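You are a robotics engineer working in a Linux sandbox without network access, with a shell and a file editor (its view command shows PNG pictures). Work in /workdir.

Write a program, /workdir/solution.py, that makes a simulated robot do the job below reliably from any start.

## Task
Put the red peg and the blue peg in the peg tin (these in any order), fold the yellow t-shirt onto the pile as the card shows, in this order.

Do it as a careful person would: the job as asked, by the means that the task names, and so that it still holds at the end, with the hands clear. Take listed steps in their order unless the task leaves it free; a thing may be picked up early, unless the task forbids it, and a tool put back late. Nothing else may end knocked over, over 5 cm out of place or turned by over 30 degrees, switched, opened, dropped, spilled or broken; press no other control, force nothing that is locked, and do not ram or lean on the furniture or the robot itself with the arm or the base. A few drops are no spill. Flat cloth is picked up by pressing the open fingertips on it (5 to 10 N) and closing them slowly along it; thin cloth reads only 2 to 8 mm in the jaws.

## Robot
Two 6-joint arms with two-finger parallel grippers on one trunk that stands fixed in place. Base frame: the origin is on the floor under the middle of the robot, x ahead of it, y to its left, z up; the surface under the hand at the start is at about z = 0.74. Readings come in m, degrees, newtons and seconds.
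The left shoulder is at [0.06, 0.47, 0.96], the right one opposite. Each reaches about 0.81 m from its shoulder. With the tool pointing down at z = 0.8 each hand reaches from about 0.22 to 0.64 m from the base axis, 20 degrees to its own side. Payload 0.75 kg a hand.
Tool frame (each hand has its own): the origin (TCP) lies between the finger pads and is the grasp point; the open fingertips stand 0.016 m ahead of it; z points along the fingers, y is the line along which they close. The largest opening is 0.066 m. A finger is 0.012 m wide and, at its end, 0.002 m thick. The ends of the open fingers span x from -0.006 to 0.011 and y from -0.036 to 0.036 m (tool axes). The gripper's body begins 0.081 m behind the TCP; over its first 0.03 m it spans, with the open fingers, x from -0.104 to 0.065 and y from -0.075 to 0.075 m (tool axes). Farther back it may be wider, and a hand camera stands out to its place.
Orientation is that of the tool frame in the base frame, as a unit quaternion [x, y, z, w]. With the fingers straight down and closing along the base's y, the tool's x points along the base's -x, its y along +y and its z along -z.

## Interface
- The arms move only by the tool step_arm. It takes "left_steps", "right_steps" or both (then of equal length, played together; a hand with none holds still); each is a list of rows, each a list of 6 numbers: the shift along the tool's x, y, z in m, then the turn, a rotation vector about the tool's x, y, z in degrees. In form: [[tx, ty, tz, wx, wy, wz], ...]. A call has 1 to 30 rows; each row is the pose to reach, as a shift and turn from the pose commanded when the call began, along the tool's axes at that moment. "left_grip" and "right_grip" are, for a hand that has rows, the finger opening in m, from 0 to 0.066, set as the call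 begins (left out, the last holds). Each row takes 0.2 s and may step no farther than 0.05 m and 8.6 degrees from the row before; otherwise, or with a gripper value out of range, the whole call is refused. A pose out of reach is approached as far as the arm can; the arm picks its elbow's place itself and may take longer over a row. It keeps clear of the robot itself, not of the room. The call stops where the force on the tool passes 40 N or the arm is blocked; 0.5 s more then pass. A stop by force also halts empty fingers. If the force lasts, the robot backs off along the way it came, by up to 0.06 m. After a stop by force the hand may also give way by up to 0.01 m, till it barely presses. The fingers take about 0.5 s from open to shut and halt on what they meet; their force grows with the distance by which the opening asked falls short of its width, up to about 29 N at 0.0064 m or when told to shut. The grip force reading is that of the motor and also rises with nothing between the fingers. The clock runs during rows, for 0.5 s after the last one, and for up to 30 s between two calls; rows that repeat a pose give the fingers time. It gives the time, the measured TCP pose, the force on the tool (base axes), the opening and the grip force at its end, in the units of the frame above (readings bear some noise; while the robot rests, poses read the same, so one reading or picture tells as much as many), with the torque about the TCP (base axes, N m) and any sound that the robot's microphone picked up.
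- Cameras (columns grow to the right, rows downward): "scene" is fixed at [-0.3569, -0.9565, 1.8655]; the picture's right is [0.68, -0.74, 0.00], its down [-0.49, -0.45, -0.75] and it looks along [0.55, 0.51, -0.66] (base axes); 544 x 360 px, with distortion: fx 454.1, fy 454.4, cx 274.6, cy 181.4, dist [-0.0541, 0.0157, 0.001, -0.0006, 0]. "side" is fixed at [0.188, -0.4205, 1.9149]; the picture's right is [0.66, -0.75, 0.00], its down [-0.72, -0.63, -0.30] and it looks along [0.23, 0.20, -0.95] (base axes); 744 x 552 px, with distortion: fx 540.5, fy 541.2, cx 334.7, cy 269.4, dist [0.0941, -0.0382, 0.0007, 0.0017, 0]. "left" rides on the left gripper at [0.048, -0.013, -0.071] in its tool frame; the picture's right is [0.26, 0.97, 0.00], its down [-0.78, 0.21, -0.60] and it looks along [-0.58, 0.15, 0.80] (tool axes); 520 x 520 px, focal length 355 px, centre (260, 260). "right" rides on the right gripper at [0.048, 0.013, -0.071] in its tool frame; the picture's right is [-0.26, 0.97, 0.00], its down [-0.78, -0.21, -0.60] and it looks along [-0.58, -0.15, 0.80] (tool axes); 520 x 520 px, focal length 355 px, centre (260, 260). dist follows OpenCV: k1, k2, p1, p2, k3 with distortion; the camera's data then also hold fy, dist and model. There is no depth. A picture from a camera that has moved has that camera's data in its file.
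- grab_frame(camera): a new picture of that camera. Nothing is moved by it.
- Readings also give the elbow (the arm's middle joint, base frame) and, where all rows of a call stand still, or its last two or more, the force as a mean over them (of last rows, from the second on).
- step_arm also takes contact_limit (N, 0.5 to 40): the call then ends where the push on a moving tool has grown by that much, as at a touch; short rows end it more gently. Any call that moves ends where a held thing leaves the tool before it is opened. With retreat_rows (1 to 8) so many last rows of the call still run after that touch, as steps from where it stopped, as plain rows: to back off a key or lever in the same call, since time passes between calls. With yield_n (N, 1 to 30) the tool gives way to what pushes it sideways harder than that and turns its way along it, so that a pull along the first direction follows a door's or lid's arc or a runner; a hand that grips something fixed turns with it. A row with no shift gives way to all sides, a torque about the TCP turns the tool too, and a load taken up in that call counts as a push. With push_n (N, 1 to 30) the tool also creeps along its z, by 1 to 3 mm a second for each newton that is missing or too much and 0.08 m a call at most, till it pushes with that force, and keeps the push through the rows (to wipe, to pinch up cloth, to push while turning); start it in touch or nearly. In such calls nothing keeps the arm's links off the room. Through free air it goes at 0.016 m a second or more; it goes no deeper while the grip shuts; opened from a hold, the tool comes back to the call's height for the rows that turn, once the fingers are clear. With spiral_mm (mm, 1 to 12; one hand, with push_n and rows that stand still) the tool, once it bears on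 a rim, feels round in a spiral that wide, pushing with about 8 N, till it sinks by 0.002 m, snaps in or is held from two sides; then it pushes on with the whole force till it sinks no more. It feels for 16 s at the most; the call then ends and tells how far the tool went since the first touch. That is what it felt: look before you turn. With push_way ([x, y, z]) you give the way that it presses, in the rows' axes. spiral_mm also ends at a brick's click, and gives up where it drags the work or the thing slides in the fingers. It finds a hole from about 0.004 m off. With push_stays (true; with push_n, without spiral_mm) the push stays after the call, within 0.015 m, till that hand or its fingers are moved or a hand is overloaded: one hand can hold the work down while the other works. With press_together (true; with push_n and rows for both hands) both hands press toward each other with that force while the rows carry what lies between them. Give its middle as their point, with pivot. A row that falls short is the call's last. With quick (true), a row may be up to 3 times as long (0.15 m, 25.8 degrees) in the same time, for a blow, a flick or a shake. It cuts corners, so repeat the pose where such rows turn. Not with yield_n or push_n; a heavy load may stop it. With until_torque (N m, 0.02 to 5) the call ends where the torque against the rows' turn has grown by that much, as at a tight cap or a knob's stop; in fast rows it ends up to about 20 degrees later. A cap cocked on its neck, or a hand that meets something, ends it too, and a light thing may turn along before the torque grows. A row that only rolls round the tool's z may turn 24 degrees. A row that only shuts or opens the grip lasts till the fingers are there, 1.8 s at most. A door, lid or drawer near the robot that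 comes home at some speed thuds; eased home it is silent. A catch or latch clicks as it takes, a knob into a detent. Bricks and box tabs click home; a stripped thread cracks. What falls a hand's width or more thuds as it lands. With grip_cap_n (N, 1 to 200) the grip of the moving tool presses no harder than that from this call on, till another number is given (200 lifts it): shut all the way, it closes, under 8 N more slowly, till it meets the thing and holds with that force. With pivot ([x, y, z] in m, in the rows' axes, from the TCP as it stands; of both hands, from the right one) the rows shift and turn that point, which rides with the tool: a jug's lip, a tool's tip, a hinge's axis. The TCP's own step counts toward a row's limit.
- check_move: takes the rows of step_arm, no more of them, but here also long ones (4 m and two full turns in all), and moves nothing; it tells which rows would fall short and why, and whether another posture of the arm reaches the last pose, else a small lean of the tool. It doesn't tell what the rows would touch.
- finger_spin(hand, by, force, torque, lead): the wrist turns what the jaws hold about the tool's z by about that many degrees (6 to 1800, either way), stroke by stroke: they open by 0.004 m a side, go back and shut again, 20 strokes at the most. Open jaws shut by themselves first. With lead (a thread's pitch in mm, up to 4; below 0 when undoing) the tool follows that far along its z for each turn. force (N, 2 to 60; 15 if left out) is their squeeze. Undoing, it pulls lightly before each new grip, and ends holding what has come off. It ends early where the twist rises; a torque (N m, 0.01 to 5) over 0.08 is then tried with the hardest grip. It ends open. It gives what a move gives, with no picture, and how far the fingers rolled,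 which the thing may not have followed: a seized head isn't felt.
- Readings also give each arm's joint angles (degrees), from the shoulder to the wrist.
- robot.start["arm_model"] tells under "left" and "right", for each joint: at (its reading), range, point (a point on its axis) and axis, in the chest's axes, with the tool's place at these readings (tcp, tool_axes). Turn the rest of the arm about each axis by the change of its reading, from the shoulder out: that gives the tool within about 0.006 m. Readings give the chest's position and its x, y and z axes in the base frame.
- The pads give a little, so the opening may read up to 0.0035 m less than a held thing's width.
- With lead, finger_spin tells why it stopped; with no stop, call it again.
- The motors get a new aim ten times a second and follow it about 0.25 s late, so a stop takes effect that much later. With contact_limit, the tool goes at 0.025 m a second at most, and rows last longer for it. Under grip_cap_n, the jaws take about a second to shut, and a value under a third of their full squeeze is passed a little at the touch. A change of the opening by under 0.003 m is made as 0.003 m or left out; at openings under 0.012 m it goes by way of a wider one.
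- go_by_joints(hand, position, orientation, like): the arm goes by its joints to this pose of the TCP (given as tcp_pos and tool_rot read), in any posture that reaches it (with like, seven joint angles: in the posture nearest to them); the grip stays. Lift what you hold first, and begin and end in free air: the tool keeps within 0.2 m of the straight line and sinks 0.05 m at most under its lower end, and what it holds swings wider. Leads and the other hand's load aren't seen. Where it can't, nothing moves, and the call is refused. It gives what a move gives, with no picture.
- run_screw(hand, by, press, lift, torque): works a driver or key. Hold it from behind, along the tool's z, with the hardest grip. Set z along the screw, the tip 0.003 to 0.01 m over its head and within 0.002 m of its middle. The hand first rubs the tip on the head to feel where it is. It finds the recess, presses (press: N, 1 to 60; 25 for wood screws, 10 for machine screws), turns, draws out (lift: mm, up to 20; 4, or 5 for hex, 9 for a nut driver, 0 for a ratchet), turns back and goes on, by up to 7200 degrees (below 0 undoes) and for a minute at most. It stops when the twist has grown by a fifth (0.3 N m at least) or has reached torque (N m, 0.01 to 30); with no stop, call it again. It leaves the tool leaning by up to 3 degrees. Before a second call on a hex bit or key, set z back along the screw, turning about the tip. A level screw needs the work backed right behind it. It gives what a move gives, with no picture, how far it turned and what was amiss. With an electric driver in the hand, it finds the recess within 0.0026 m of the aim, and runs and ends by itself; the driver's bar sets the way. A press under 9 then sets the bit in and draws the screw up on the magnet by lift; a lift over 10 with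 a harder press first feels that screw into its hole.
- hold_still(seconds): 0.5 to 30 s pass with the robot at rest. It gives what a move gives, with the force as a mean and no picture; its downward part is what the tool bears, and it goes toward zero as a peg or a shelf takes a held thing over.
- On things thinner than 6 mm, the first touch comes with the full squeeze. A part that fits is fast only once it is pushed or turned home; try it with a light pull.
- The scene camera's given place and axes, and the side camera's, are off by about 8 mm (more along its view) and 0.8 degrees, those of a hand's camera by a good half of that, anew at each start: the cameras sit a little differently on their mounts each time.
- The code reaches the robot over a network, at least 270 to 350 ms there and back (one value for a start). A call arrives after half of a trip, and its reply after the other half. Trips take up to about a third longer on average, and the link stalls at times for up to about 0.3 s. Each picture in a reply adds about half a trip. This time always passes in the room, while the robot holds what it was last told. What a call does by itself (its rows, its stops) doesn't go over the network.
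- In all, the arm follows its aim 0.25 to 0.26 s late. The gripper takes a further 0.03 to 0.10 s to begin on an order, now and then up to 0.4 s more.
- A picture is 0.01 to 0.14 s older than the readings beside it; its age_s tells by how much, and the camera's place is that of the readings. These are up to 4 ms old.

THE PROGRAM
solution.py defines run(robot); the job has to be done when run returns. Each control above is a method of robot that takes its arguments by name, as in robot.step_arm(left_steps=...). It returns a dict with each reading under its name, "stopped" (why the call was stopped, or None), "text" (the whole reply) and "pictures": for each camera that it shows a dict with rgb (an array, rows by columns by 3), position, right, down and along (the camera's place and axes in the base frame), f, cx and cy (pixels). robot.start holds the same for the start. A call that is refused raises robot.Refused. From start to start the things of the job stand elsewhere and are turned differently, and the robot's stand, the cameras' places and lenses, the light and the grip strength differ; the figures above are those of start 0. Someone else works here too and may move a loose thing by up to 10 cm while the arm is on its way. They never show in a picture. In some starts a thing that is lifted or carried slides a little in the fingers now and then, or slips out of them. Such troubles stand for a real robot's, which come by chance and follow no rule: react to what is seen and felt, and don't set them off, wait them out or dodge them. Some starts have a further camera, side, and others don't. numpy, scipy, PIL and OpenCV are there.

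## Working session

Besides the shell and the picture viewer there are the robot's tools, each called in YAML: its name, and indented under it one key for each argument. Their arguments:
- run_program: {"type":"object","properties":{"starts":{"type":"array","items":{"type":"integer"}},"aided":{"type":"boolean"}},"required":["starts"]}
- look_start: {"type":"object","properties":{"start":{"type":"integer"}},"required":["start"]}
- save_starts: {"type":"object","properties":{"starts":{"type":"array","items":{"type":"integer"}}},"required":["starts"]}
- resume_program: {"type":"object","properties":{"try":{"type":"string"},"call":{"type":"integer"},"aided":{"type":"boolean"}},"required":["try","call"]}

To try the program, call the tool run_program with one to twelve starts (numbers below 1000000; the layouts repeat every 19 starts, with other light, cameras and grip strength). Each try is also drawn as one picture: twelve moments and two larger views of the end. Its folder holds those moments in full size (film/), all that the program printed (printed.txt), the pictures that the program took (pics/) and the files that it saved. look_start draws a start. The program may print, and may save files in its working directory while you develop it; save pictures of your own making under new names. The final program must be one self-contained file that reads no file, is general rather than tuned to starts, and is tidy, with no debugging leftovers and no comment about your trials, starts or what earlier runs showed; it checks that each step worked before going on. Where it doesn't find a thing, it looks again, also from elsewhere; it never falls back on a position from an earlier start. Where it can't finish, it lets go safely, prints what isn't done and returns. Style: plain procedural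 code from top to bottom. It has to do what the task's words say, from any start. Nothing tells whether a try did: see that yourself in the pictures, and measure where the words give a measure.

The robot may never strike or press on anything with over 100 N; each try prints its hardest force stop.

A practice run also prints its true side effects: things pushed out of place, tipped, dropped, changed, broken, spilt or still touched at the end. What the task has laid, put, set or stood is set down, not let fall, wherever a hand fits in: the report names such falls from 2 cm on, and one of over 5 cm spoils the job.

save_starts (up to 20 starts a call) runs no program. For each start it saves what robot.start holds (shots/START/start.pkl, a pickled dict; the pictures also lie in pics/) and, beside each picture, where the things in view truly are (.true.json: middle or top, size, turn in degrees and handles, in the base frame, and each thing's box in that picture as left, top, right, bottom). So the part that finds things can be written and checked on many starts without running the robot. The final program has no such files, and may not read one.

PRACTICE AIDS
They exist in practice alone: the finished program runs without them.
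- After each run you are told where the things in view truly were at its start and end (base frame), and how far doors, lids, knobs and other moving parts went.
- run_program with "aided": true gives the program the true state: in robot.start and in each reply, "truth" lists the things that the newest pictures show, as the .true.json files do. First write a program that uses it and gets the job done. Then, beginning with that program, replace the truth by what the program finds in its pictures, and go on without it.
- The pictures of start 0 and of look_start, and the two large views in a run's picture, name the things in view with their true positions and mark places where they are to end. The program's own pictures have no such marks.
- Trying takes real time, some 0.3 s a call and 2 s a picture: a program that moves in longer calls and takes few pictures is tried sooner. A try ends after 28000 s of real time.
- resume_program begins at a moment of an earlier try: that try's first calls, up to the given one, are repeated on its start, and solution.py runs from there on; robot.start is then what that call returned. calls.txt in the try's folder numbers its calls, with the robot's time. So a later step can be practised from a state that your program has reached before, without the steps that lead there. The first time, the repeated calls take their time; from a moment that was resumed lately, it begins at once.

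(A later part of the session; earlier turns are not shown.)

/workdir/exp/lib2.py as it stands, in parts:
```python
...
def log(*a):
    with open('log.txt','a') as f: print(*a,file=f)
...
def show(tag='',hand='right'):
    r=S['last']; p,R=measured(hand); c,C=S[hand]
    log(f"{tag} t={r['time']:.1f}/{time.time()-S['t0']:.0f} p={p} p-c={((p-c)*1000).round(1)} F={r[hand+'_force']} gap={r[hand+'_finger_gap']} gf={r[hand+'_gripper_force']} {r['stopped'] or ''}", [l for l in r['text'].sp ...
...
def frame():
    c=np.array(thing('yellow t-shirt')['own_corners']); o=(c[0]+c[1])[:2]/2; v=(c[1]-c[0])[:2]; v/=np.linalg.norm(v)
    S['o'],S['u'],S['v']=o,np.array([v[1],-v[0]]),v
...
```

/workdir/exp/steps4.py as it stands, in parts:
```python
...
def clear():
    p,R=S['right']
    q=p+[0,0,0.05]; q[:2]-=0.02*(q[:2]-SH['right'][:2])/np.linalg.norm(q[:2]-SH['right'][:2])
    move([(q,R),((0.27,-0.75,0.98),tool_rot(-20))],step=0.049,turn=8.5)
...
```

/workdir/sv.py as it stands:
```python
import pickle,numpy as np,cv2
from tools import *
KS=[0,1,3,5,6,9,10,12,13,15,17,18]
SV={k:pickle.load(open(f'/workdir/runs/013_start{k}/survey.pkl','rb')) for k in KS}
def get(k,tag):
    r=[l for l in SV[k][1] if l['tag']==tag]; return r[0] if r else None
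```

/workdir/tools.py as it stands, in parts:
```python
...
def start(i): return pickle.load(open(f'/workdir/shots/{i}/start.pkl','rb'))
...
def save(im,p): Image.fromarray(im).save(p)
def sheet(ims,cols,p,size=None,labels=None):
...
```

View /workdir/v/a.png

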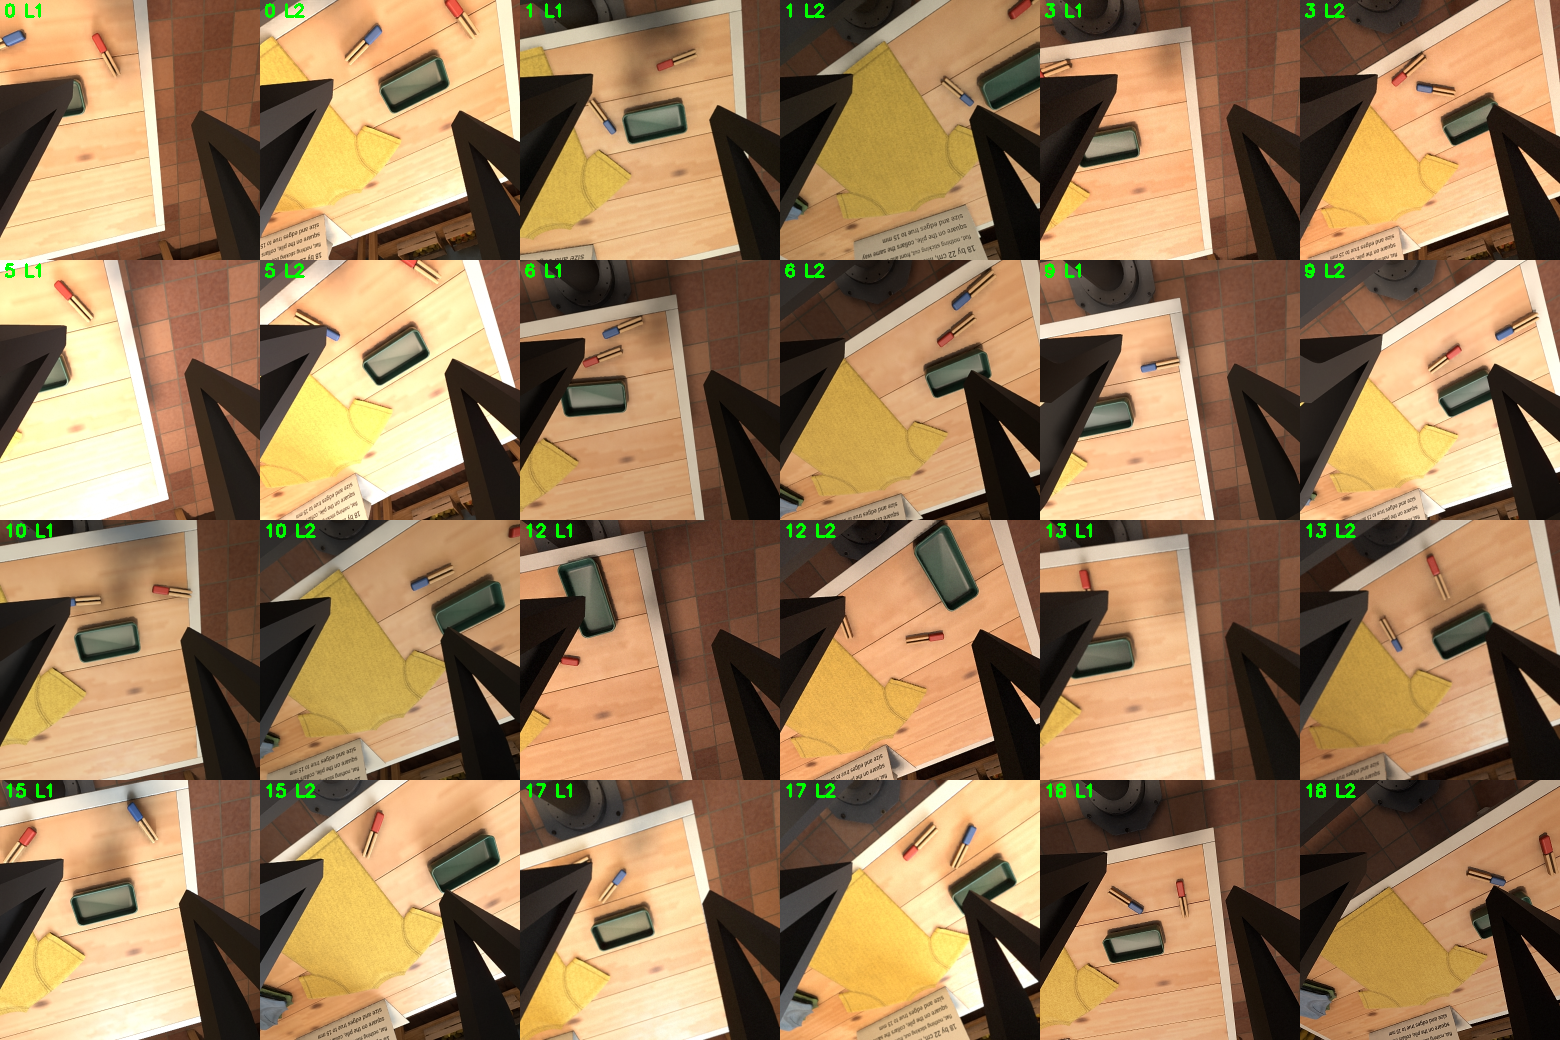

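```bash
cd /workdir; cat > cstat.py <<'E'
from sv import *
ims=[];lab=[]
for i,k in enumerate(KS):
  for j,tags in enumerate((('L1','L2','red peg','blue peg','tin'),('shirt1','sleeveR','sleeveL','pile2'))):
    P=np.concatenate([cv2.GaussianBlur(get(k,t)['cam']['rgb'].astype(np.float32),(0,0),1).reshape(-1,3) for t in tags if get(k,t)])+4
    P=P[P.max(1)>45]
    a=np.log(P[:,0]/P[:,1]); b=np.log(P[:,1]/P[:,2])
    H,_,_=np.histogram2d(b,a,bins=240,range=[[-1,1.4],[-1,1.4]])
    im=cv2.applyColorMap(np.clip(np.log(1+H)*30,0,255).astype(np.uint8)[::-1],cv2.COLORMAP_MAGMA)[...,::-1].copy()
    for g in (-0.5,0,0.5,1.0):
        c=int((g+1)*100); im[::3,c]=(0,255,255) if g==0 else 120; im[239-c,::3]=(0,255,255) if g==0 else 120
    ims.append(im); lab.append(f'{k} {"LR"[j]}')
sheet(ims,6,'v/a.png',None,lab)
E
python3 cstat.py 2>&1 | tail -3
```

```text
(no output)
```

View /workdir/v/a.png

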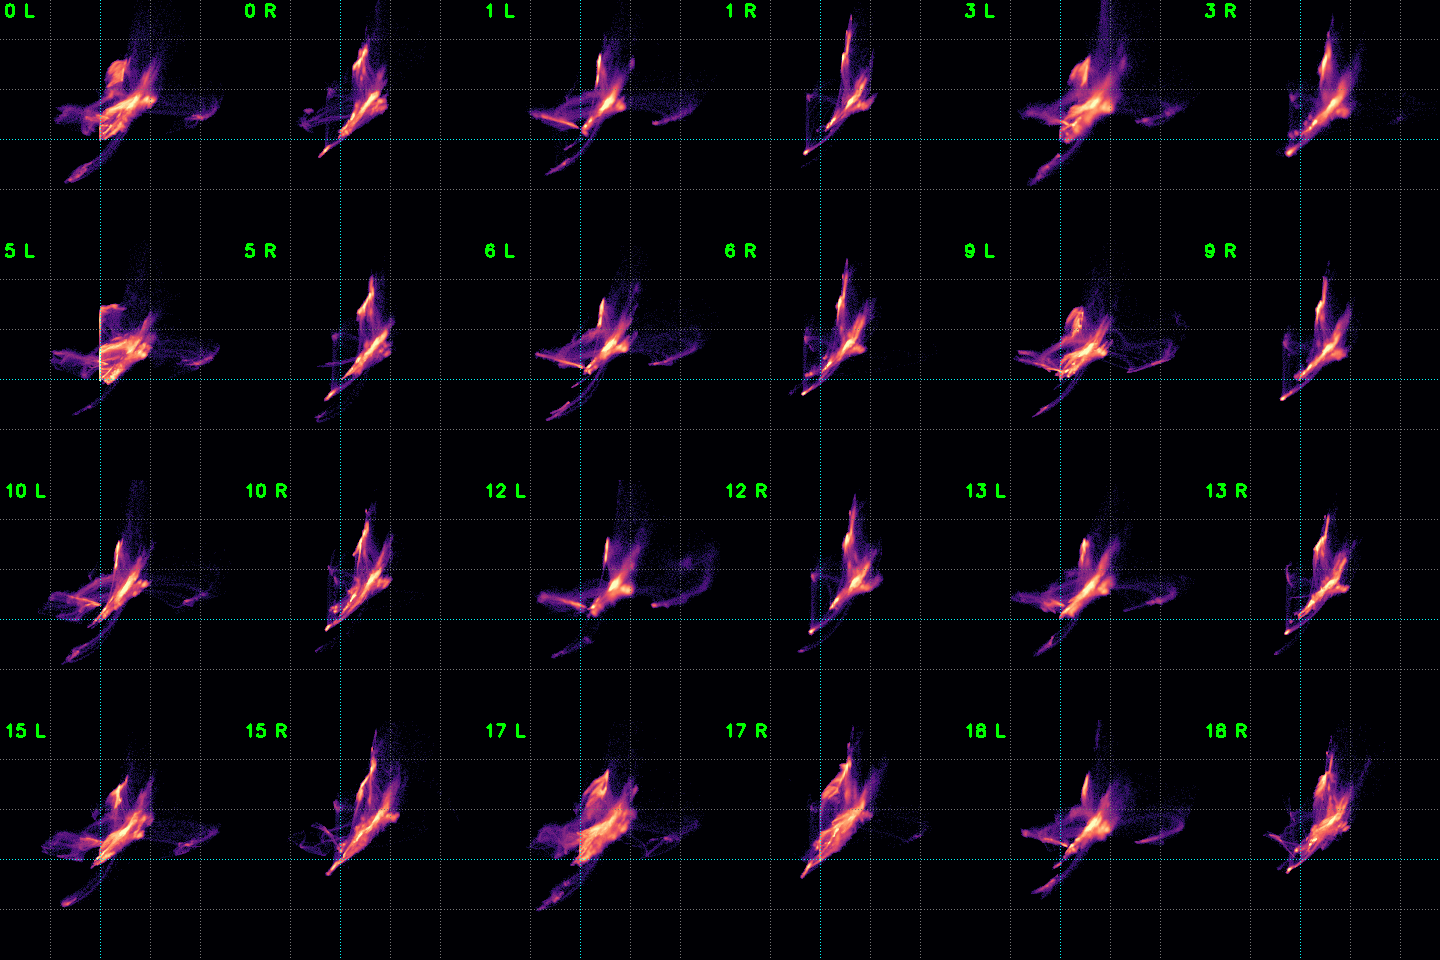

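```bash
cd /workdir; python3 -c "
from sv import *
ims=[];lab=[]
for k in (0,1,3,5,9,17):
  for t in ('red peg','blue peg','tin','sleeveR'): ims.append(get(k,t)['cam']['rgb']); lab.append(f'{k} {t}')
ims=[ims[4*i+j] for j in range(4) for i in range(6)];lab=[lab[4*i+j] for j in range(4) for i in range(6)]
sheet(ims,6,'v/a.png',260,lab)
print(SV[0][0]['red peg'],SV[0][0]['peg tin'])
"
```

```text
{'name': 'red peg', 'centre': [0.324, 0.203, 0.748], 'size': [0.09, 0.016, 0.016], 'yaw': -159.0, 'tilt': 0, 'foot_top_z': [0.74, 0.756]} {'name': 'peg tin', 'centre': [0.395, 0.07, 0.757], 'size': [0.14, 0.07, 0.035], 'yaw': -90.0, 'tilt': 0, 'foot_top_z': [0.74, 0.775]}
```

View /workdir/v/a.png

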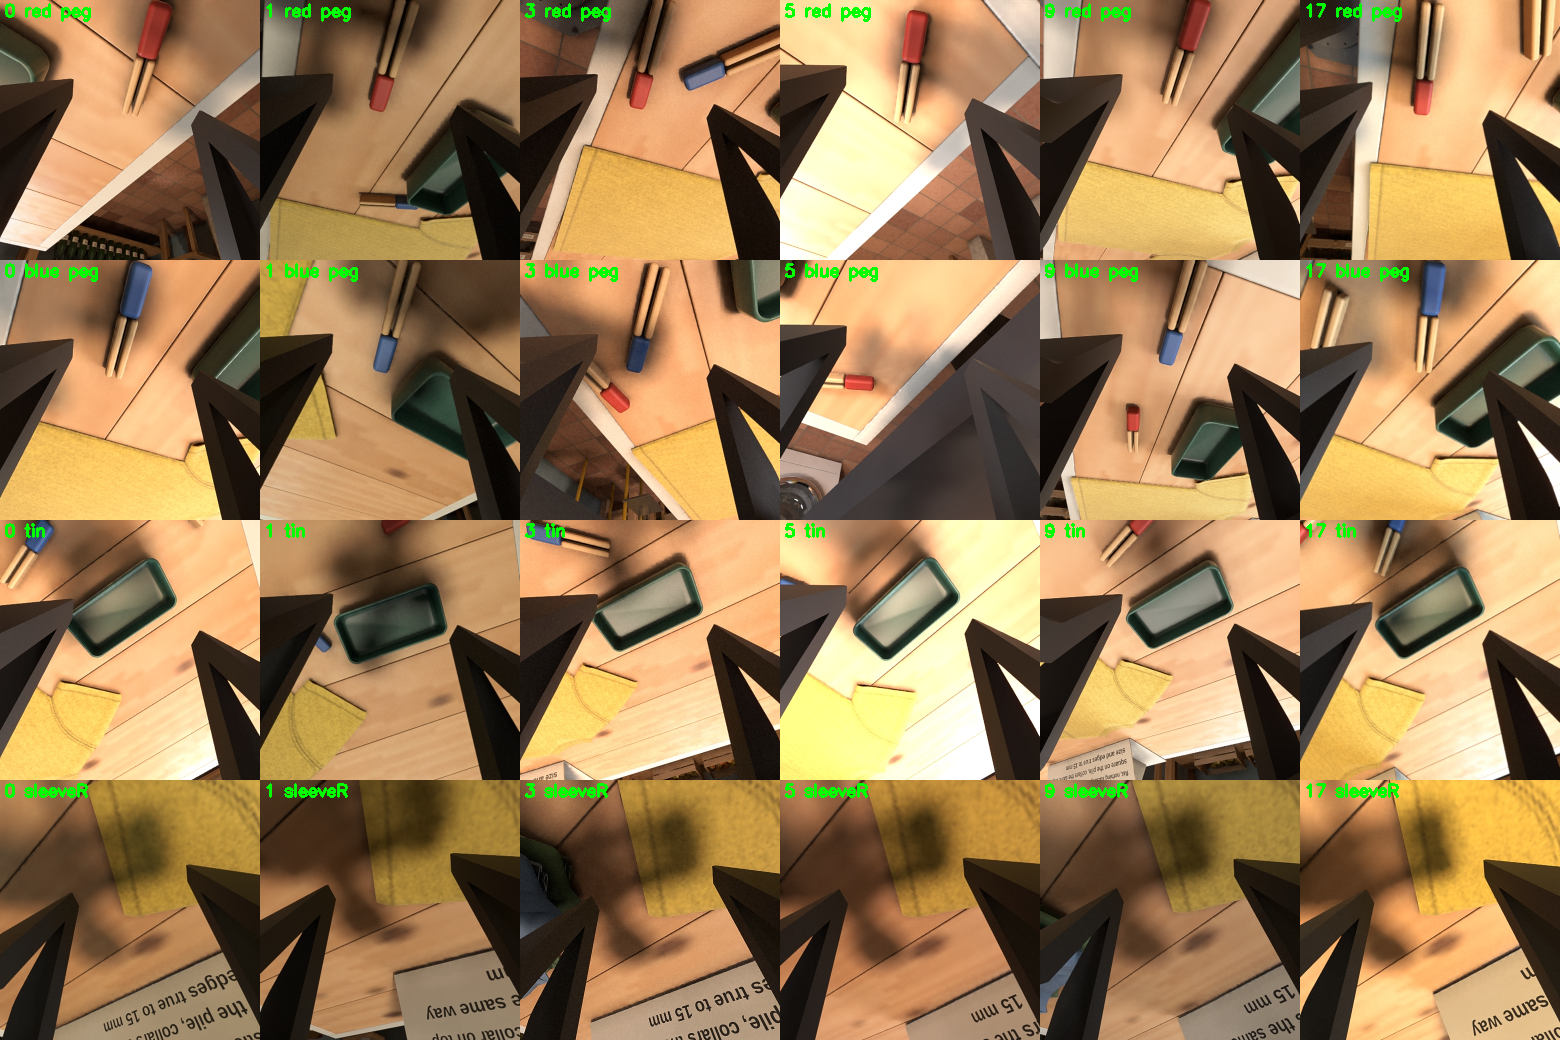

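```bash
cd /workdir; cat > apex.py <<'E'
from sv import *
def bg(rgb):
    im=cv2.GaussianBlur(rgb.astype(np.float32),(0,0),1.2); return ((im[...,0]-im[...,2]>38)|(im[...,0]>150))
ims=[];lab=[]
for hand in ('left','right'):
  for k in KS:
    L=[l for l in SV[k][1] if l['hand']==hand]
    m=np.mean([bg(l['cam']['rgb']) for l in L[:3]],0)
    ims.append(np.dstack([(m*255).astype(np.uint8)]*3)); lab.append(f'{k}')
sheet(ims,8,'v/a.png',180,lab)
for hand in ('left','right'):
    M=np.mean([np.mean([bg(l['cam']['rgb']) for l in SV[k][1] if l['hand']==hand],0)>0.2 for k in KS],0)
    im=np.dstack([(M*255).astype(np.uint8)]*3); im[::50,:,0]=128; im[:,::50,0]=128
    save(im,f'v/m_{hand}.png')
sheet([np.array(Image.open(f'v/m_{h}.png')) for h in ('left','right')],2,'v/b.png')
l=get(0,'L1'); c=l['cam']; print(l['R'].T@(c['position']-l['p']),[l['R'].T@c[k] for k in ('right','down','along')],c.keys(),c['cx'],c['f'])
for k in KS: 
  for t in ('L1','shirt1'):
    l=get(k,t); c=l['cam']; print(k,t,(l['R'].T@(c['position']-l['p'])).round(4),(l['R'].T@c['along']).round(3),c['f'],c['cx'],c['cy'],c['rgb'].shape,c.get('dist'))
E
python3 apex.py
```

```text
[ 0.04914946 -0.01246271 -0.0709366 ] [array([ 2.55182976e-01,  9.66899871e-01, -6.99096479e-04]), array([-0.77702756,  0.20459672, -0.59523243]), array([-0.57544184,  0.15238309,  0.80359556])] dict_keys(['position', 'right', 'down', 'along', 'f', 'cx', 'cy', 'age_s', 'rgb']) 260.0 354.9
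0 L1 [ 0.0491 -0.0125 -0.0709] [-0.575  0.152  0.804] 354.9 260.0 260.0 (520, 520, 3) None
0 shirt1 [ 0.0482  0.0123 -0.0712] [-0.575 -0.151  0.804] 354.9 260.0 260.0 (520, 520, 3) None
1 L1 [ 0.0471 -0.0121 -0.0723] [-0.576  0.152  0.803] 354.9 260.0 260.0 (520, 520, 3) None
1 shirt1 [ 0.0478  0.0135 -0.0706] [-0.577 -0.152  0.802] 354.9 260.0 260.0 (520, 520, 3) None
3 L1 [ 0.0475 -0.0127 -0.0717] [-0.572  0.148  0.806] 354.9 260.0 260.0 (520, 520, 3) None
3 shirt1 [ 0.0484  0.0134 -0.0713] [-0.578 -0.149  0.803] 354.9 260.0 260.0 (520, 520, 3) None
5 L1 [ 0.0478 -0.0131 -0.0713] [-0.574  0.154  0.804] 354.9 260.0 260.0 (520, 520, 3) None
5 shirt1 [ 0.0477  0.0132 -0.0712] [-0.575 -0.151  0.804] 354.9 260.0 260.0 (520, 520, 3) None
6 L1 [ 0.0483 -0.0135 -0.0712] [-0.576  0.151  0.803] 354.9 260.0 260.0 (520, 520, 3) None
6 shirt1 [ 0.0475  0.0127 -0.0713] [-0.577 -0.152  0.803] 354.9 260.0 260.0 (520, 520, 3) None
9 L1 [ 0.0484 -0.0138 -0.071 ] [-0.574  0.154  0.804] 354.9 260.0 260.0 (520, 520, 3) None
9 shirt1 [ 0.047   0.0127 -0.0713] [-0.576 -0.151  0.803] 354.9 260.0 260.0 (520, 520, 3) None
10 L1 [ 0.0469 -0.0124 -0.0719] [-0.576  0.152  0.803] 354.9 260.0 260.0 (520, 520, 3) None
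10 shirt1 [ 0.0476  0.0139 -0.071 ] [-0.58  -0.151  0.801] 354.9 260.0 260.0 (520, 520, 3) None
12 L1 [ 0.0481 -0.013  -0.0716] [-0.576  0.152  0.803] 354.9 260.0 260.0 (520, 520, 3) None
12 shirt1 [ 0.0475  0.0127 -0.0712] [-0.577 -0.153  0.802] 354.9 260.0 260.0 (520, 520, 3) None
13 L1 [ 0.0493 -0.0137 -0.0717] [-0.575  0.154  0.804] 354.9 260.0 260.0 (520, 520, 3) None
13 shirt1 [ 0.0476  0.0125 -0.0707] [-0.577 -0.151  0.802] 354.9 260.0 260.0 (520, 520, 3) None
15 L1 [ 0.0471 -0.0122 -0.071 ] [-0.577  0.154  0.802] 354.9 260.0 260.0 (520, 520, 3) None
15 shirt1 [ 0.048   0.0134 -0.071 ] [-0.577 -0.153  0.802] 354.9 260.0 260.0 (520, 520, 3) None
17 L1 [ 0.0493 -0.013  -0.0712] [-0.576  0.153  0.803] 354.9 260.0 260.0 (520, 520, 3) None
17 shirt1 [ 0.0473  0.0124 -0.0711] [-0.577 -0.153  0.802] 354.9 260.0 260.0 (520, 520, 3) None
18 L1 [ 0.0489 -0.013  -0.0713] [-0.578  0.152  0.802] 354.9 260.0 260.0 (520, 520, 3) None
18 shirt1 [ 0.0461  0.0122 -0.0697] [-0.579 -0.153  0.801] 354.9 260.0 260.0 (520, 520, 3) None
```

View /workdir/v/a.png

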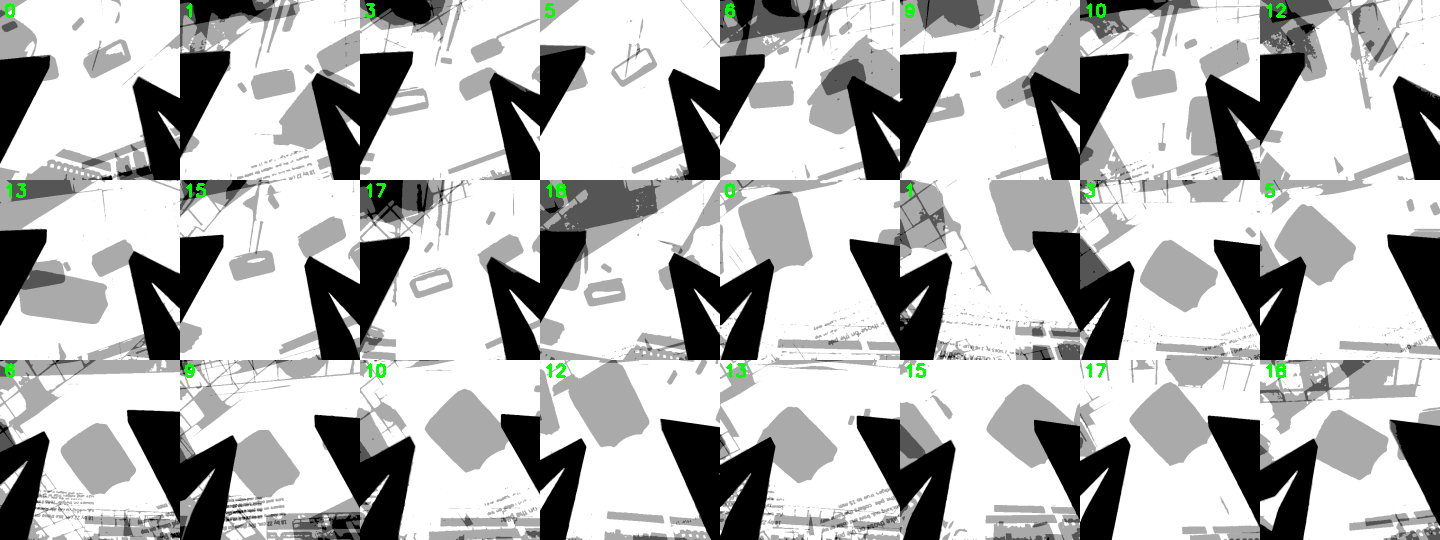

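View /workdir/v/b.png

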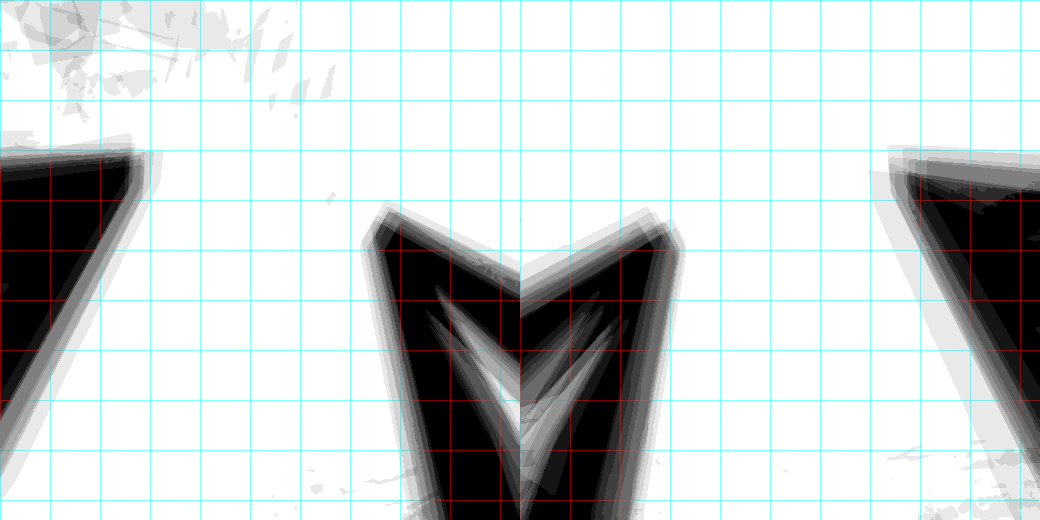

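```bash
mkdir -p /workdir/src; cd /workdir; cat > src/a_head.py <<'E'
"""Puts two pegs in their tin, then folds a t-shirt onto a pile.

The left hand does the pegs and the right hand the shirt.  Everything is found with the hand
cameras: first from above, then from close by just before the fingers touch it.
"""
import cv2
import numpy as np
from scipy.spatial.transform import Rotation

TABLE = 0.74
UP = np.array([0.0, 0.0, 1.0])
OPEN = 0.066
TIP = 0.016                                     # the fingertips stand this far ahead of the TCP
SHOULDER = {"left": np.array([0.06, 0.47, 0.96]), "right": np.array([0.06, -0.47, 0.96])}
MIRROR = {"left": -1, "right": 1}

# Outlines in each thing's own frame.  For garments the first axis runs from hem to collar.
HALF_SHIRT = [(0.0, 0.166), (0.265, 0.167), (0.255, 0.205), (0.3465, 0.2523), (0.415, 0.14),
              (0.435, 0.075), (0.45, 0.06), (0.435, 0.0)]
SHIRT = np.array(HALF_SHIRT + [(u, -v) for u, v in HALF_SHIRT[-2::-1]])
HALF_FOLDED = [(-0.113, 0.08), (-0.1, 0.093), (0.093, 0.093), (0.1, 0.066), (0.114, 0.052), (0.1, 0.02)]
FOLDED = np.array(HALF_FOLDED + [(u, -v) for u, v in HALF_FOLDED[::-1]])
TIN = np.array([(0.07, 0.035), (-0.07, 0.035), (-0.07, -0.035), (0.07, -0.035)])
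TIN_RIM = TABLE + 0.035
PEG_TOP = TABLE + 0.016
PILE_TOP = TABLE + 0.042

# The open fingers in the right hand's picture, tip corner first; the left hand's is its mirror image.
FINGERS = [np.array([(141, 222), (155, 248), (103, 580), (-60, 580), (-60, 326)]),
           np.array([(378, 165), (381, 198), (580, 560), (580, 179)])]

state = {}
E
cat > src/b_see.py <<'E'


# ---------------------------------------------------------------- plane geometry

def unit(angle):
    return np.array([np.cos(np.radians(angle)), np.sin(np.radians(angle))])


def wrap(angle, period=360.0):
    return (angle + period / 2) % period - period / 2


def bearing(vector):
    return float(np.degrees(np.arctan2(vector[1], vector[0])))


def to_base(pose, points):
    """Base x, y of points given in the frame of a pose (x, y, heading)."""
    return np.asarray(pose[:2]) + np.asarray(points, float) @ np.array([unit(pose[2]), unit(pose[2] + 90)])


def to_own(pose, points):
    return (np.asarray(points, float)[..., :2] - pose[:2]) @ np.array([unit(pose[2]), unit(pose[2] + 90)]).T


def at_height(xy, z):
    return np.array([xy[0], xy[1], z])


# ---------------------------------------------------------------- pictures

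def finger_outlines(hand):
    return [f if hand == "right" else f * [-1, 1] + [519, 0] for f in FINGERS]


def locate_fingers(hand, rgb):
    """Pixel shift of each fingertip from its nominal place, from all pictures taken so far."""
    smooth = cv2.GaussianBlur(rgb.astype(np.float32), (0, 0), 1.2)
    backdrop = (smooth[..., 0] - smooth[..., 2] > 38) | (smooth[..., 0] > 150)
    seen = state[hand + "_backdrop"] = state.get(hand + "_backdrop", False) | backdrop
    dark = np.where(seen, -1, 1).astype(np.float32)
    shifts = []
    for outline in finger_outlines(hand):
        col, row = outline[0]
        shape = np.full((101, 101), -1, np.float32)
        cv2.fillPoly(shape, [(outline - outline[0] + 50).astype(np.int32)], 1)
        match = cv2.matchTemplate(dark[row - 95:row + 96, col - 95:col + 96], shape, cv2.TM_CCORR)
        _, best, _, place = cv2.minMaxLoc(match)
        shifts.append(np.array(place) - 45 if best > 0.8 * shape.size else None)
    return None if any(s is None for s in shifts) else shifts


def make_view(hand, picture):
    """A picture with its camera's place corrected by where the fingertips show, and its colour classes."""
    view = {"hand": hand, "f": picture["f"], "centre": np.array([picture["cx"], picture["cy"]]),
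            "axes": np.array([picture["right"], picture["down"], picture["along"]], float),
            "position": np.array(picture["position"], float), "rgb": picture["rgb"]}
    shifts = locate_fingers(hand, picture["rgb"])
    outlines = finger_outlines(hand)
    if shifts is not None:
        rows, moved = [], []
        for outline, shift, depth in zip(outlines, shifts, (0.1012, 0.0912)):
            x, y = (outline[0] + shift - view["centre"]) / view["f"]
            rows += [(-1, 0, x), (0, -1, y)]
            moved += list(shift * depth / view["f"])
        view["position"] += np.linalg.lstsq(np.array(rows), np.array(moved), rcond=None)[0] @ view["axes"]
        outlines = [o + s for o, s in zip(outlines, shifts)]
    free = np.ones(picture["rgb"].shape[:2], np.uint8)
    for outline in outlines:
        cv2.fillPoly(free, [outline.astype(np.int32)], 0)
    free = cv2.erode(free, np.ones((17, 17) if shifts is not None else (61, 61), np.uint8))
    red, green, blue = cv2.split(cv2.GaussianBlur(picture["rgb"].astype(np.float32), (0, 0), 1.0) + 4)
    warm, gold = np.log(red / green), np.log(green / blue)
    lit = np.maximum(np.maximum(red, green), blue) > 30
    view["free"] = free.astype(np.float32)
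    view["grey"] = np.log(red + green + blue)
    for name, mask in (("yellow", lit & (gold - 0.7 * warm > 0.4) & (warm > -0.02) & (gold > 0.5)),
                       ("red", lit & (warm > 0.55) & (warm - gold > 0.4)),
                       ("blue", lit & (warm + gold < -0.08) & (gold < 0)),
                       ("green", (warm < 0.1) & (gold > 0) & (red < 190) & (gold - warm > 0.06) & (gold < 0.6))):
        view[name] = np.where(mask, 1, -1).astype(np.float32) * view["free"]
    return view


def sample(view, layer, points, z):
    """A layer of the picture at base points x, y on the height z; 0 where it doesn't show them."""
    rays = (np.concatenate([points, np.full(points.shape[:-1] + (1,), z)], -1) - view["position"]) @ view["axes"].T
    pixels = (view["centre"] - 0.5 + view["f"] * rays[..., :2] / np.maximum(rays[..., 2:], 1e-3)).astype(np.float32)
    return cv2.remap(view[layer], np.clip(pixels, -9, 9999), None, cv2.INTER_LINEAR)


def plane(pose, reach, step):
    """A grid of base points around a pose, along its axes, and the same in its own frame."""
    reach = np.broadcast_to(reach, 2)
    own = np.stack(np.meshgrid(*[np.arange(-round(r / step), round(r / step) + 1) * step for r in reach],
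                               indexing="ij"), -1)
    return to_base(pose, own), own


def fit_outline(views, layer, outline, z, guess, shift, turns, step=0.002, margin=0.02):
    """Best pose of an outline within `shift` of a guess, turned by one of `turns`.

    Also gives how well the pictures agree with it (-1 to 1) and the share of it that they show.
    """
    half = np.round((np.abs(outline).max(0) + margin) / step).astype(int)
    inside = np.zeros(2 * half + 1, np.uint8)
    cv2.fillPoly(inside, [np.round((outline / step + half)[:, ::-1] * 16).astype(np.int32)], 1, shift=4)
    around = cv2.distanceTransform(1 - inside, cv2.DIST_L2, 3) < margin / step
    shape = np.where(inside > 0, 1, -1.0 * around).astype(np.float32)
    best = None
    for turn in turns:
        pose = np.array([guess[0], guess[1], guess[2] + turn])
        points, _ = plane(pose, (half + round(shift / step)) * step, step)
        seen = np.clip(sum(sample(v, layer, points, z) for v in views), -1, 1)
        _, score, _, (col, row) = cv2.minMaxLoc(cv2.matchTemplate(seen, shape, cv2.TM_CCORR))
        if best is None or score > best[0]:
            shown = np.abs(seen[row:row + shape.shape[0], col:col + shape.shape[1]] * shape).sum()
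            best = (score, np.array([*points[row + half[0], col + half[1]], pose[2]]), shown)
    return best[1], best[0] / max(best[2], 1), best[2] / np.abs(shape).sum()


def blobs(view, layer, z, centre, reach, step=0.002):
    """The connected patches of one colour around a place, as arrays of base points, largest first."""
    points, _ = plane((centre[0], centre[1], 0), reach, step)
    mask = cv2.morphologyEx((sample(view, layer, points, z) > 0).astype(np.uint8), cv2.MORPH_OPEN, np.ones((3, 3)))
    count, labels = cv2.connectedComponents(mask)
    return sorted((points[labels == k] for k in range(1, count)), key=len, reverse=True)


def find_shirt(views, guess=None):
    """Pose of the open shirt (middle of the hem, heading to the collar), or None."""
    if guess is None:
        guess = fit_outline(views, "yellow", SHIRT, TABLE, (0.3, -0.25, 0), 0.3, range(-40, 41, 4), 0.006)[0]
    pose, agree, shown = fit_outline(views, "yellow", SHIRT, TABLE + 0.002, guess, 0.05, np.arange(-6, 6.1, 0.5))
    return pose if agree > 0.8 and shown > 0.5 else None


def find_pile(view):
    """Pose of the folded shirt on top of the pile (middle, heading to the collar), or None."""
    guess = fit_outline([view], "blue", FOLDED, PILE_TOP, (0.45, -0.6, 0), 0.35, range(-90, 90, 6), 0.006)[0]
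    turns = [half + t for half in (0, 180) for t in np.arange(-5, 5.1, 0.5)]
    pose, agree, shown = fit_outline([view], "blue", FOLDED, PILE_TOP - 0.003, guess, 0.02, turns, 0.0015)
    pose[2] = wrap(pose[2])
    return pose if agree > 0.7 and shown > 0.5 else None


def find_tin(views, near, reach):
    """Pose of the tin's rim, or None, and the share of it that shows."""
    guess = fit_outline(views, "green", TIN, TIN_RIM, (near[0], near[1], 0), reach, range(0, 180, 10), 0.004)[0]
    pose, agree, shown = fit_outline(views, "green", TIN, TIN_RIM, guess, 0.012, range(-8, 9), 0.001, 0.012)
    return (pose if agree > 0.4 and shown > 0.4 else None), shown


def find_peg(view, colour, near, reach, lift=0.0):
    """Pose of a peg (middle, heading to its head) found by its coloured head and its two legs, or None."""
    z = PEG_TOP - 0.003 + lift
    heads = [b for b in blobs(view, colour, z, near, reach, 0.001) if 250 < len(b) < 1500]
    if not heads:
        return None
    head = heads[0]
    middle = head.mean(0)
    axis = bearing(np.linalg.eigh(np.cov(head.T))[1][:, 1])
    across = np.arange(-12, 13) * 0.001
    legs = np.cos(np.pi * (np.abs(across) - 0.004) / 0.004) * (np.abs(across) < 0.009)
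    legs -= legs.mean()
    best = None
    for heading in [axis + half + turn for half in (0, 180) for turn in range(-16, 17, 2)]:
        points, _ = plane((*(middle - 0.043 * unit(heading)), heading), (0.02, 0.015), 0.001)
        shown = sample(view, "free", points, z).min(1) > 0.99
        if shown.sum() > 12:
            profile = np.median(sample(view, "grey", points, z)[shown], 0)
            score = np.correlate(profile, legs).max()
            if best is None or score > best[0]:
                best = (score, heading)
    if best is None:
        return None
    state['dbg'] = (best[0], len(head))
    return np.array([*(middle - 0.027 * unit(best[1])), best[1]])
E
cat > pt.py <<'E'
from sv import *
exec(open('src/a_head.py').read()+open('src/b_see.py').read())
np.set_printoptions(precision=1,suppress=True,linewidth=170)
def views(k):
    state.clear(); return {l['tag']:(make_view(l['hand'],l['cam']),l) for l in SV[k][1]}
def tr(l,name,k):
    T=l['truth']; T=T['things'] if isinstance(T,dict) else T
    r=[t for t in T if t['name']==name]; return r[0] if r else SV[k][0].get(name)
E
cat > t1.py <<'E'
from pt import *
SH={'left':[],'right':[]}
for k in KS:
    state.clear()
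    for hand in SH:
        o=[locate_fingers(hand,l['cam']['rgb']) for l in SV[k][1] if l['hand']==hand]
        print(k,hand,[None if s is None else np.ravel(s).tolist() for s in (o[0],o[1],o[-1])]); SH[hand].append(np.ravel(o[-1]))
for h in SH: print(h,np.mean(SH[h],0),np.std(SH[h],0))
ax=np.array([[-0.2552,0.9669,0],[-0.7765,-0.2048,-0.5955],[-0.576,-0.152,0.803]]); c=np.array([0.0478,0.013,-0.0712])
for p in ((0.006,-0.033,0.016),(0.006,0.033,0.016),(-0.006,-0.033,0.016),(-0.006,0.033,0.016)):
    d=ax@(np.array(p)-c); print(p,260+354.9*d[:2]/d[2],round(d[2],4))
E
python3 t1.py
```

```text
0 left [[21, -1, 23, -9], [21, 1, 4, -6], [21, 1, 3, -2]]
0 right [None, [1, 6, -4, 7], [2, 7, -3, 10]]
1 left [[17, -12, 4, -18], [17, -12, 4, -18], [18, -11, 3, -16]]
1 right [None, [-6, -12, 3, -18], [-6, -11, 3, -17]]
3 left [[11, -14, 12, -16], [10, -13, 12, -16], [11, -10, 10, -8]]
3 right [[2, 11, 7, 8], [1, 13, 8, 8], [3, 16, 9, 14]]
5 left [[8, -25, -8, -35], [8, -24, -8, -35], [7, -21, -11, -27]]
5 right [None, [-23, -2, -11, -8], [-22, 1, -9, 1]]
6 left [[4, -3, -12, -8], [4, -3, -11, -8], [5, 0, -12, -8]]
6 right [[-13, -18, -13, -22], [-14, -16, -12, -22], [-13, -13, -10, -15]]
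9 left [[11, -16, 22, -15], [11, -14, 22, -16], [11, -13, 21, -15]]
9 right [None, [10, -4, 9, -7], [11, -1, 10, -5]]
10 left [[-2, -8, 2, -11], [-2, -7, -1, -10], [-2, -7, -1, -10]]
10 right [None, [3, -1, 27, -9], [3, 2, 28, -6]]
12 left [None, [23, -3, -10, -14], [21, -1, -10, -14]]
12 right [None, [-22, 5, -28, 7], [-21, 6, -27, 18]]
13 left [[8, -19, -5, -24], [7, -18, -5, -24], [9, -16, -6, -20]]
13 right [None, [4, 1, 15, -4], [6, 4, 16, -2]]
15 left [[-4, -2, -14, -7], [-4, -1, -15, -7], [-5, 0, -15, -6]]
15 right [None, [4, 10, 8, 9], [7, 14, 9, 16]]
17 left [[1, -1, 2, 1], [1, -1, 2, 1], [1, 3, 2, 2]]
17 right [None, [-10, -1, -10, -4], [-12, 8, 15, 20]]
18 left [None, None, [9, -9, -8, -14]]
18 right [None, [14, 6, -2, 8], [16, 12, 23, 40]]
left [  8.8  -7.   -2.  -11.5] [ 8.1  7.3 10.   7.6]
right [-2.2  3.8  5.3  6.2] [11.9  8.6 14.8 15.8]
(0.006, -0.033, 0.016) [141.3 224.7] 0.1011
(0.006, 0.033, 0.016) [376.9 168.2] 0.0911
(-0.006, -0.033, 0.016) [159.  257.6] 0.108
(-0.006, 0.033, 0.016) [379.8 208.4] 0.098
```

```bash
cd /workdir; python3 - <<'E'
import re
s=open('src/b_see.py').read()
a=s.index('    backdrop = (smooth'); b=s.index('    shifts = []')
s=s[:a]+'''    backdrop = (smooth[..., 0] - smooth[..., 2] > 38) | (smooth[..., 0] > 150)
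    count, total = state.get(hand + "_dark", (0, 0))
    count, total = state[hand + "_dark"] = count + 1, total + np.where(backdrop, -1, 1).astype(np.float32)
    dark = total / count
'''+s[b:]
s=s.replace("best > 0.8 * shape.size","best > 0.6 * shape.size")
open('src/b_see.py','w').write(s)
E
python3 t1.py | head -26; ls shots; python3 - <<'E'
exec(open('/workdir/pt.py').read())
import os
for hand in ('left','right'):
    o=[]
    for k in sorted(map(int,os.listdir('shots'))):
        state.clear(); s=locate_fingers(hand,start(k)['pictures'][hand]['rgb'])
        if s is not None: o.append(np.ravel(s))
    print(hand,len(o),np.mean(o,0),np.median(o,0),np.std(o,0))
E
```

```text
0 left [[21, -1, 23, -9], [21, 1, 7, -7], [20, 0, 5, -6]]
0 right [None, None, None]
1 left [[17, -12, 4, -18], [16, -12, 4, -15], [17, -12, 4, -18]]
1 right [None, None, None]
3 left [[11, -14, 12, -16], [11, -14, 12, -17], [11, -11, 12, -16]]
3 right [[2, 11, 7, 8], [1, 12, 7, 8], [1, 13, 8, 8]]
5 left [[8, -25, -8, -35], [8, -24, -7, -35], [7, -25, -8, -32]]
5 right [None, None, None]
6 left [[4, -3, -12, -8], None, None]
6 right [[-13, -18, -13, -22], [-13, -17, -12, -22], [-14, -17, -12, -22]]
9 left [[11, -16, 22, -15], [11, -15, 22, -16], [11, -14, 22, -16]]
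9 right [[11, -6, 8, -7], [10, -5, 9, -7], [10, -5, 9, -7]]
10 left [[-2, -8, 2, -11], None, [-2, -7, 0, -10]]
10 right [None, [3, -2, 28, -10], [3, -2, 28, -10]]
12 left [[22, -5, 45, -45], None, None]
12 right [[-33, 10, -26, 7], [-23, 5, -28, 7], [-23, 5, -28, 7]]
13 left [[8, -19, -5, -24], [8, -19, -4, -24], [9, -17, -5, -24]]
13 right [None, None, None]
15 left [[-4, -2, -14, -7], [-5, -1, -14, -7], [-5, -1, -15, -7]]
15 right [None, None, None]
17 left [[1, -1, 2, 1], [-21, -27, 2, 0], None]
17 right [None, [-10, -1, -9, -5], [-13, 1, -9, -4]]
18 left [None, None, None]
18 right [None, [11, 7, -3, 7], None]
0
1
10
11
12
13
14
15
16
17
18
2
3
4
5
6
7
8
9
left 11 [ 11.   -6.8  -3.5 -12.6] [ 10.  -6.  -7. -12.] [ 9.   9.2 13.6 10.6]
right 19 [-1.6 -0.2  1.7 -3.3] [ 2.  0.  3. -4.] [11.7  7.9 12.5 10.6]Traceback (most recent call last):
  File "/workdir/t1.py", line 8, in <module>
    for h in SH: print(h,np.mean(SH[h],0),np.std(SH[h],0))
                         ~~~~~~~^^^^^^^^^
    return _methods._mean(a, axis=axis, dtype=dtype,
           ~~~~~~~~~~~~~~^^^^^^^^^^^^^^^^^^^^^^^^^^^
                          out=out, **kwargs)
                          ^^^^^^^^^^^^^^^^^^
    arr = asanyarray(a)
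ValueError: setting an array element with a sequence. The requested array has an inhomogeneous shape after 1 dimensions. The detected shape was (12,) + inhomogeneous part.
```

```bash
cd /workdir; python3 - <<'E'
s=open('src/b_see.py').read()
a=s.index('def locate_fingers'); b=s.index('def make_view')
s=s[:a]+'''def locate_fingers(hand, grey):
    """Pixel shift of each dark fingertip from its nominal place, from all pictures taken so far."""
    state.setdefault(hand + "_greys", []).append(grey)
    mean = np.mean(state[hand + "_greys"], 0)
    shifts = []
    for outline in finger_outlines(hand):
        col, row = outline[0]
        shape = cv2.fillPoly(np.zeros((121, 121), np.float32), [(outline - outline[0] + 60).astype(np.int32)], 1)
        edge = cv2.GaussianBlur(shape, (0, 0), 4) - cv2.GaussianBlur(shape, (0, 0), 1)
        match = cv2.matchTemplate(mean[row - 105:row + 106, col - 105:col + 106], edge - edge.mean(), cv2.TM_CCORR)
        _, best, _, place = cv2.minMaxLoc(match)
        shifts.append(np.array(place) - 45 if best > 0.1 * np.abs(edge).sum() else None)
    return None if any(s is None for s in shifts) else shifts


'''+s[b:]
s=s.replace('''    shifts = locate_fingers(hand, picture["rgb"])
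''','''    red, green, blue = cv2.split(cv2.GaussianBlur(picture["rgb"].astype(np.float32), (0, 0), 1.0) + 4)
    view["grey"] = np.log(red + green + blue)
    shifts = locate_fingers(hand, view["grey"])
''')
s=s.replace('''    red, green, blue = cv2.split(cv2.GaussianBlur(picture["rgb"].astype(np.float32), (0, 0), 1.0) + 4)
    warm''','    warm').replace('''    view["grey"] = np.log(red + green + blue)
    for name''','    for name')
open('src/b_see.py','w').write(s)
E
cat > t1.py <<'E'
from pt import *
G=lambda rgb: np.log(cv2.GaussianBlur(rgb.astype(np.float32),(0,0),1).sum(2)+12)
SH={'left':[],'right':[]}
for k in range(19):
    state.clear()
    for hand in SH:
        o=[locate_fingers(hand,G(c['rgb'])) for c in [start(k)['pictures'][hand]]+([l['cam'] for l in SV[k][1] if l['hand']==hand] if k in SV else [])]
        print(k,hand,[None if s is None else np.ravel(s).tolist() for s in o[:3]+o[-1:]]); 
        if o[-1] is not None: SH[hand].append(np.ravel(o[-1]))
for h in SH: print(h,np.mean(SH[h],0),np.std(SH[h],0))
E
python3 t1.py
```

```text
0 left [[16, -5, 6, -7], [19, -3, 6, -7], [20, -2, 6, -7], [20, -2, 6, -7]]
0 right [[2, 4, -6, 6], [2, 4, -6, 6], [2, 4, -6, 6], [2, 4, -6, 6]]
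1 left [[16, -14, 6, -17], [16, -13, 6, -18], [16, -13, 6, -18], [16, -13, 6, -18]]
1 right [[-5, -13, 1, -19], [-5, -13, 1, -19], [-5, -13, 1, -19], [-5, -13, 1, -19]]
2 left [[4, -19, -11, -28], [4, -19, -11, -28]]
2 right [[-18, -1, -15, -4], [-18, -1, -15, -4]]
3 left [[10, -15, 14, -18], [10, -15, 14, -18], [10, -15, 14, -18], [10, -15, 14, -18]]
3 right [[2, 12, 6, 7], [2, 12, 6, 7], [2, 12, 6, 7], [2, 12, 6, 7]]
4 left [[17, -17, 4, -25], [17, -17, 4, -25]]
4 right [[1, -19, 17, -28], [1, -19, 17, -28]]
5 left [[7, -27, -7, -35], [7, -27, -7, -36], [7, -26, -7, -36], [7, -26, -7, -36]]
5 right [[-22, -4, -13, -9], [-22, -4, -13, -9], [-22, -4, -13, -9], [-22, -4, -13, -9]]
6 left [[3, -3, -10, -9], [4, -2, -10, -9], [4, -2, -10, -9], [4, -2, -10, -10]]
6 right [[-13, -18, -14, -23], [-13, -18, -14, -23], [-13, -18, -14, -23], [-13, -18, -14, -23]]
7 left [[1, 9, 2, 6], [1, 9, 2, 6]]
7 right [[13, 6, -3, 9], [13, 6, -3, 9]]
8 left [[11, -10, 7, -14], [11, -10, 7, -14]]
8 right [[7, -4, 9, -9], [7, -4, 9, -9]]
9 left [[11, -16, 23, -17], [11, -16, 23, -17], [11, -16, 23, -17], [11, -16, 23, -17]]
9 right [[11, -5, 8, -7], [11, -5, 8, -7], [11, -5, 8, -7], [11, -5, 8, -7]]
10 left [[-3, -8, 1, -11], [-3, -8, 1, -11], [-3, -8, 1, -11], [-3, -8, 1, -11]]
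10 right [[3, -2, 26, -10], [4, -3, 26, -10], [4, -3, 26, -10], [4, -3, 26, -10]]
11 left [[27, 7, -7, -3], [27, 7, -7, -3]]
11 right [[12, 0, 4, 2], [12, 0, 4, 2]]
12 left [[22, -4, -10, -14], [22, -5, -10, -14], [22, -5, -10, -14], [22, -4, -10, -14]]
12 right [[-21, 2, -33, 5], [-21, 2, -32, 5], [-21, 2, -32, 5], [-21, 2, -32, 5]]
13 left [[8, -18, -5, -26], [8, -18, -4, -25], [8, -18, -4, -25], [8, -18, -3, -25]]
13 right [[5, -1, 14, -5], [5, -1, 14, -5], [5, -1, 14, -5], [5, -1, 14, -5]]
14 left [[1, 4, 0, 5], [1, 4, 0, 5]]
14 right [[7, -2, 3, -3], [7, -2, 3, -3]]
15 left [[-6, -3, -13, -8], [-6, -3, -13, -8], [-5, -2, -13, -8], [-6, -3, -13, -8]]
15 right [[6, 9, 6, 8], [6, 8, 6, 8], [6, 8, 6, 8], [6, 9, 6, 8]]
16 left [[-20, 0, -25, -5], [-20, 0, -25, -5]]
16 right [[-14, -1, -3, -7], [-14, -1, -3, -7]]
17 left [[1, -1, 3, 0], [2, -1, 3, 0], [1, -1, 4, 0], [2, -1, 4, 0]]
17 right [[-9, -3, -11, -5], [-9, -3, -11, -5], [-9, -3, -11, -5], [-9, -3, -11, -5]]
18 left [[9, -12, -6, -21], [9, -12, -6, -21], [9, -11, -6, -22], [9, -12, -6, -22]]
18 right [[14, 4, -6, 7], [14, 4, -6, 7], [14, 4, -6, 7], [14, 4, -6, 7]]
left [  7.4  -7.7  -1.3 -13.2] [10.6  9.4 10.5 11. ]
right [-0.9 -1.9 -0.5 -4.5] [11.5  7.8 13.  10.4]
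```

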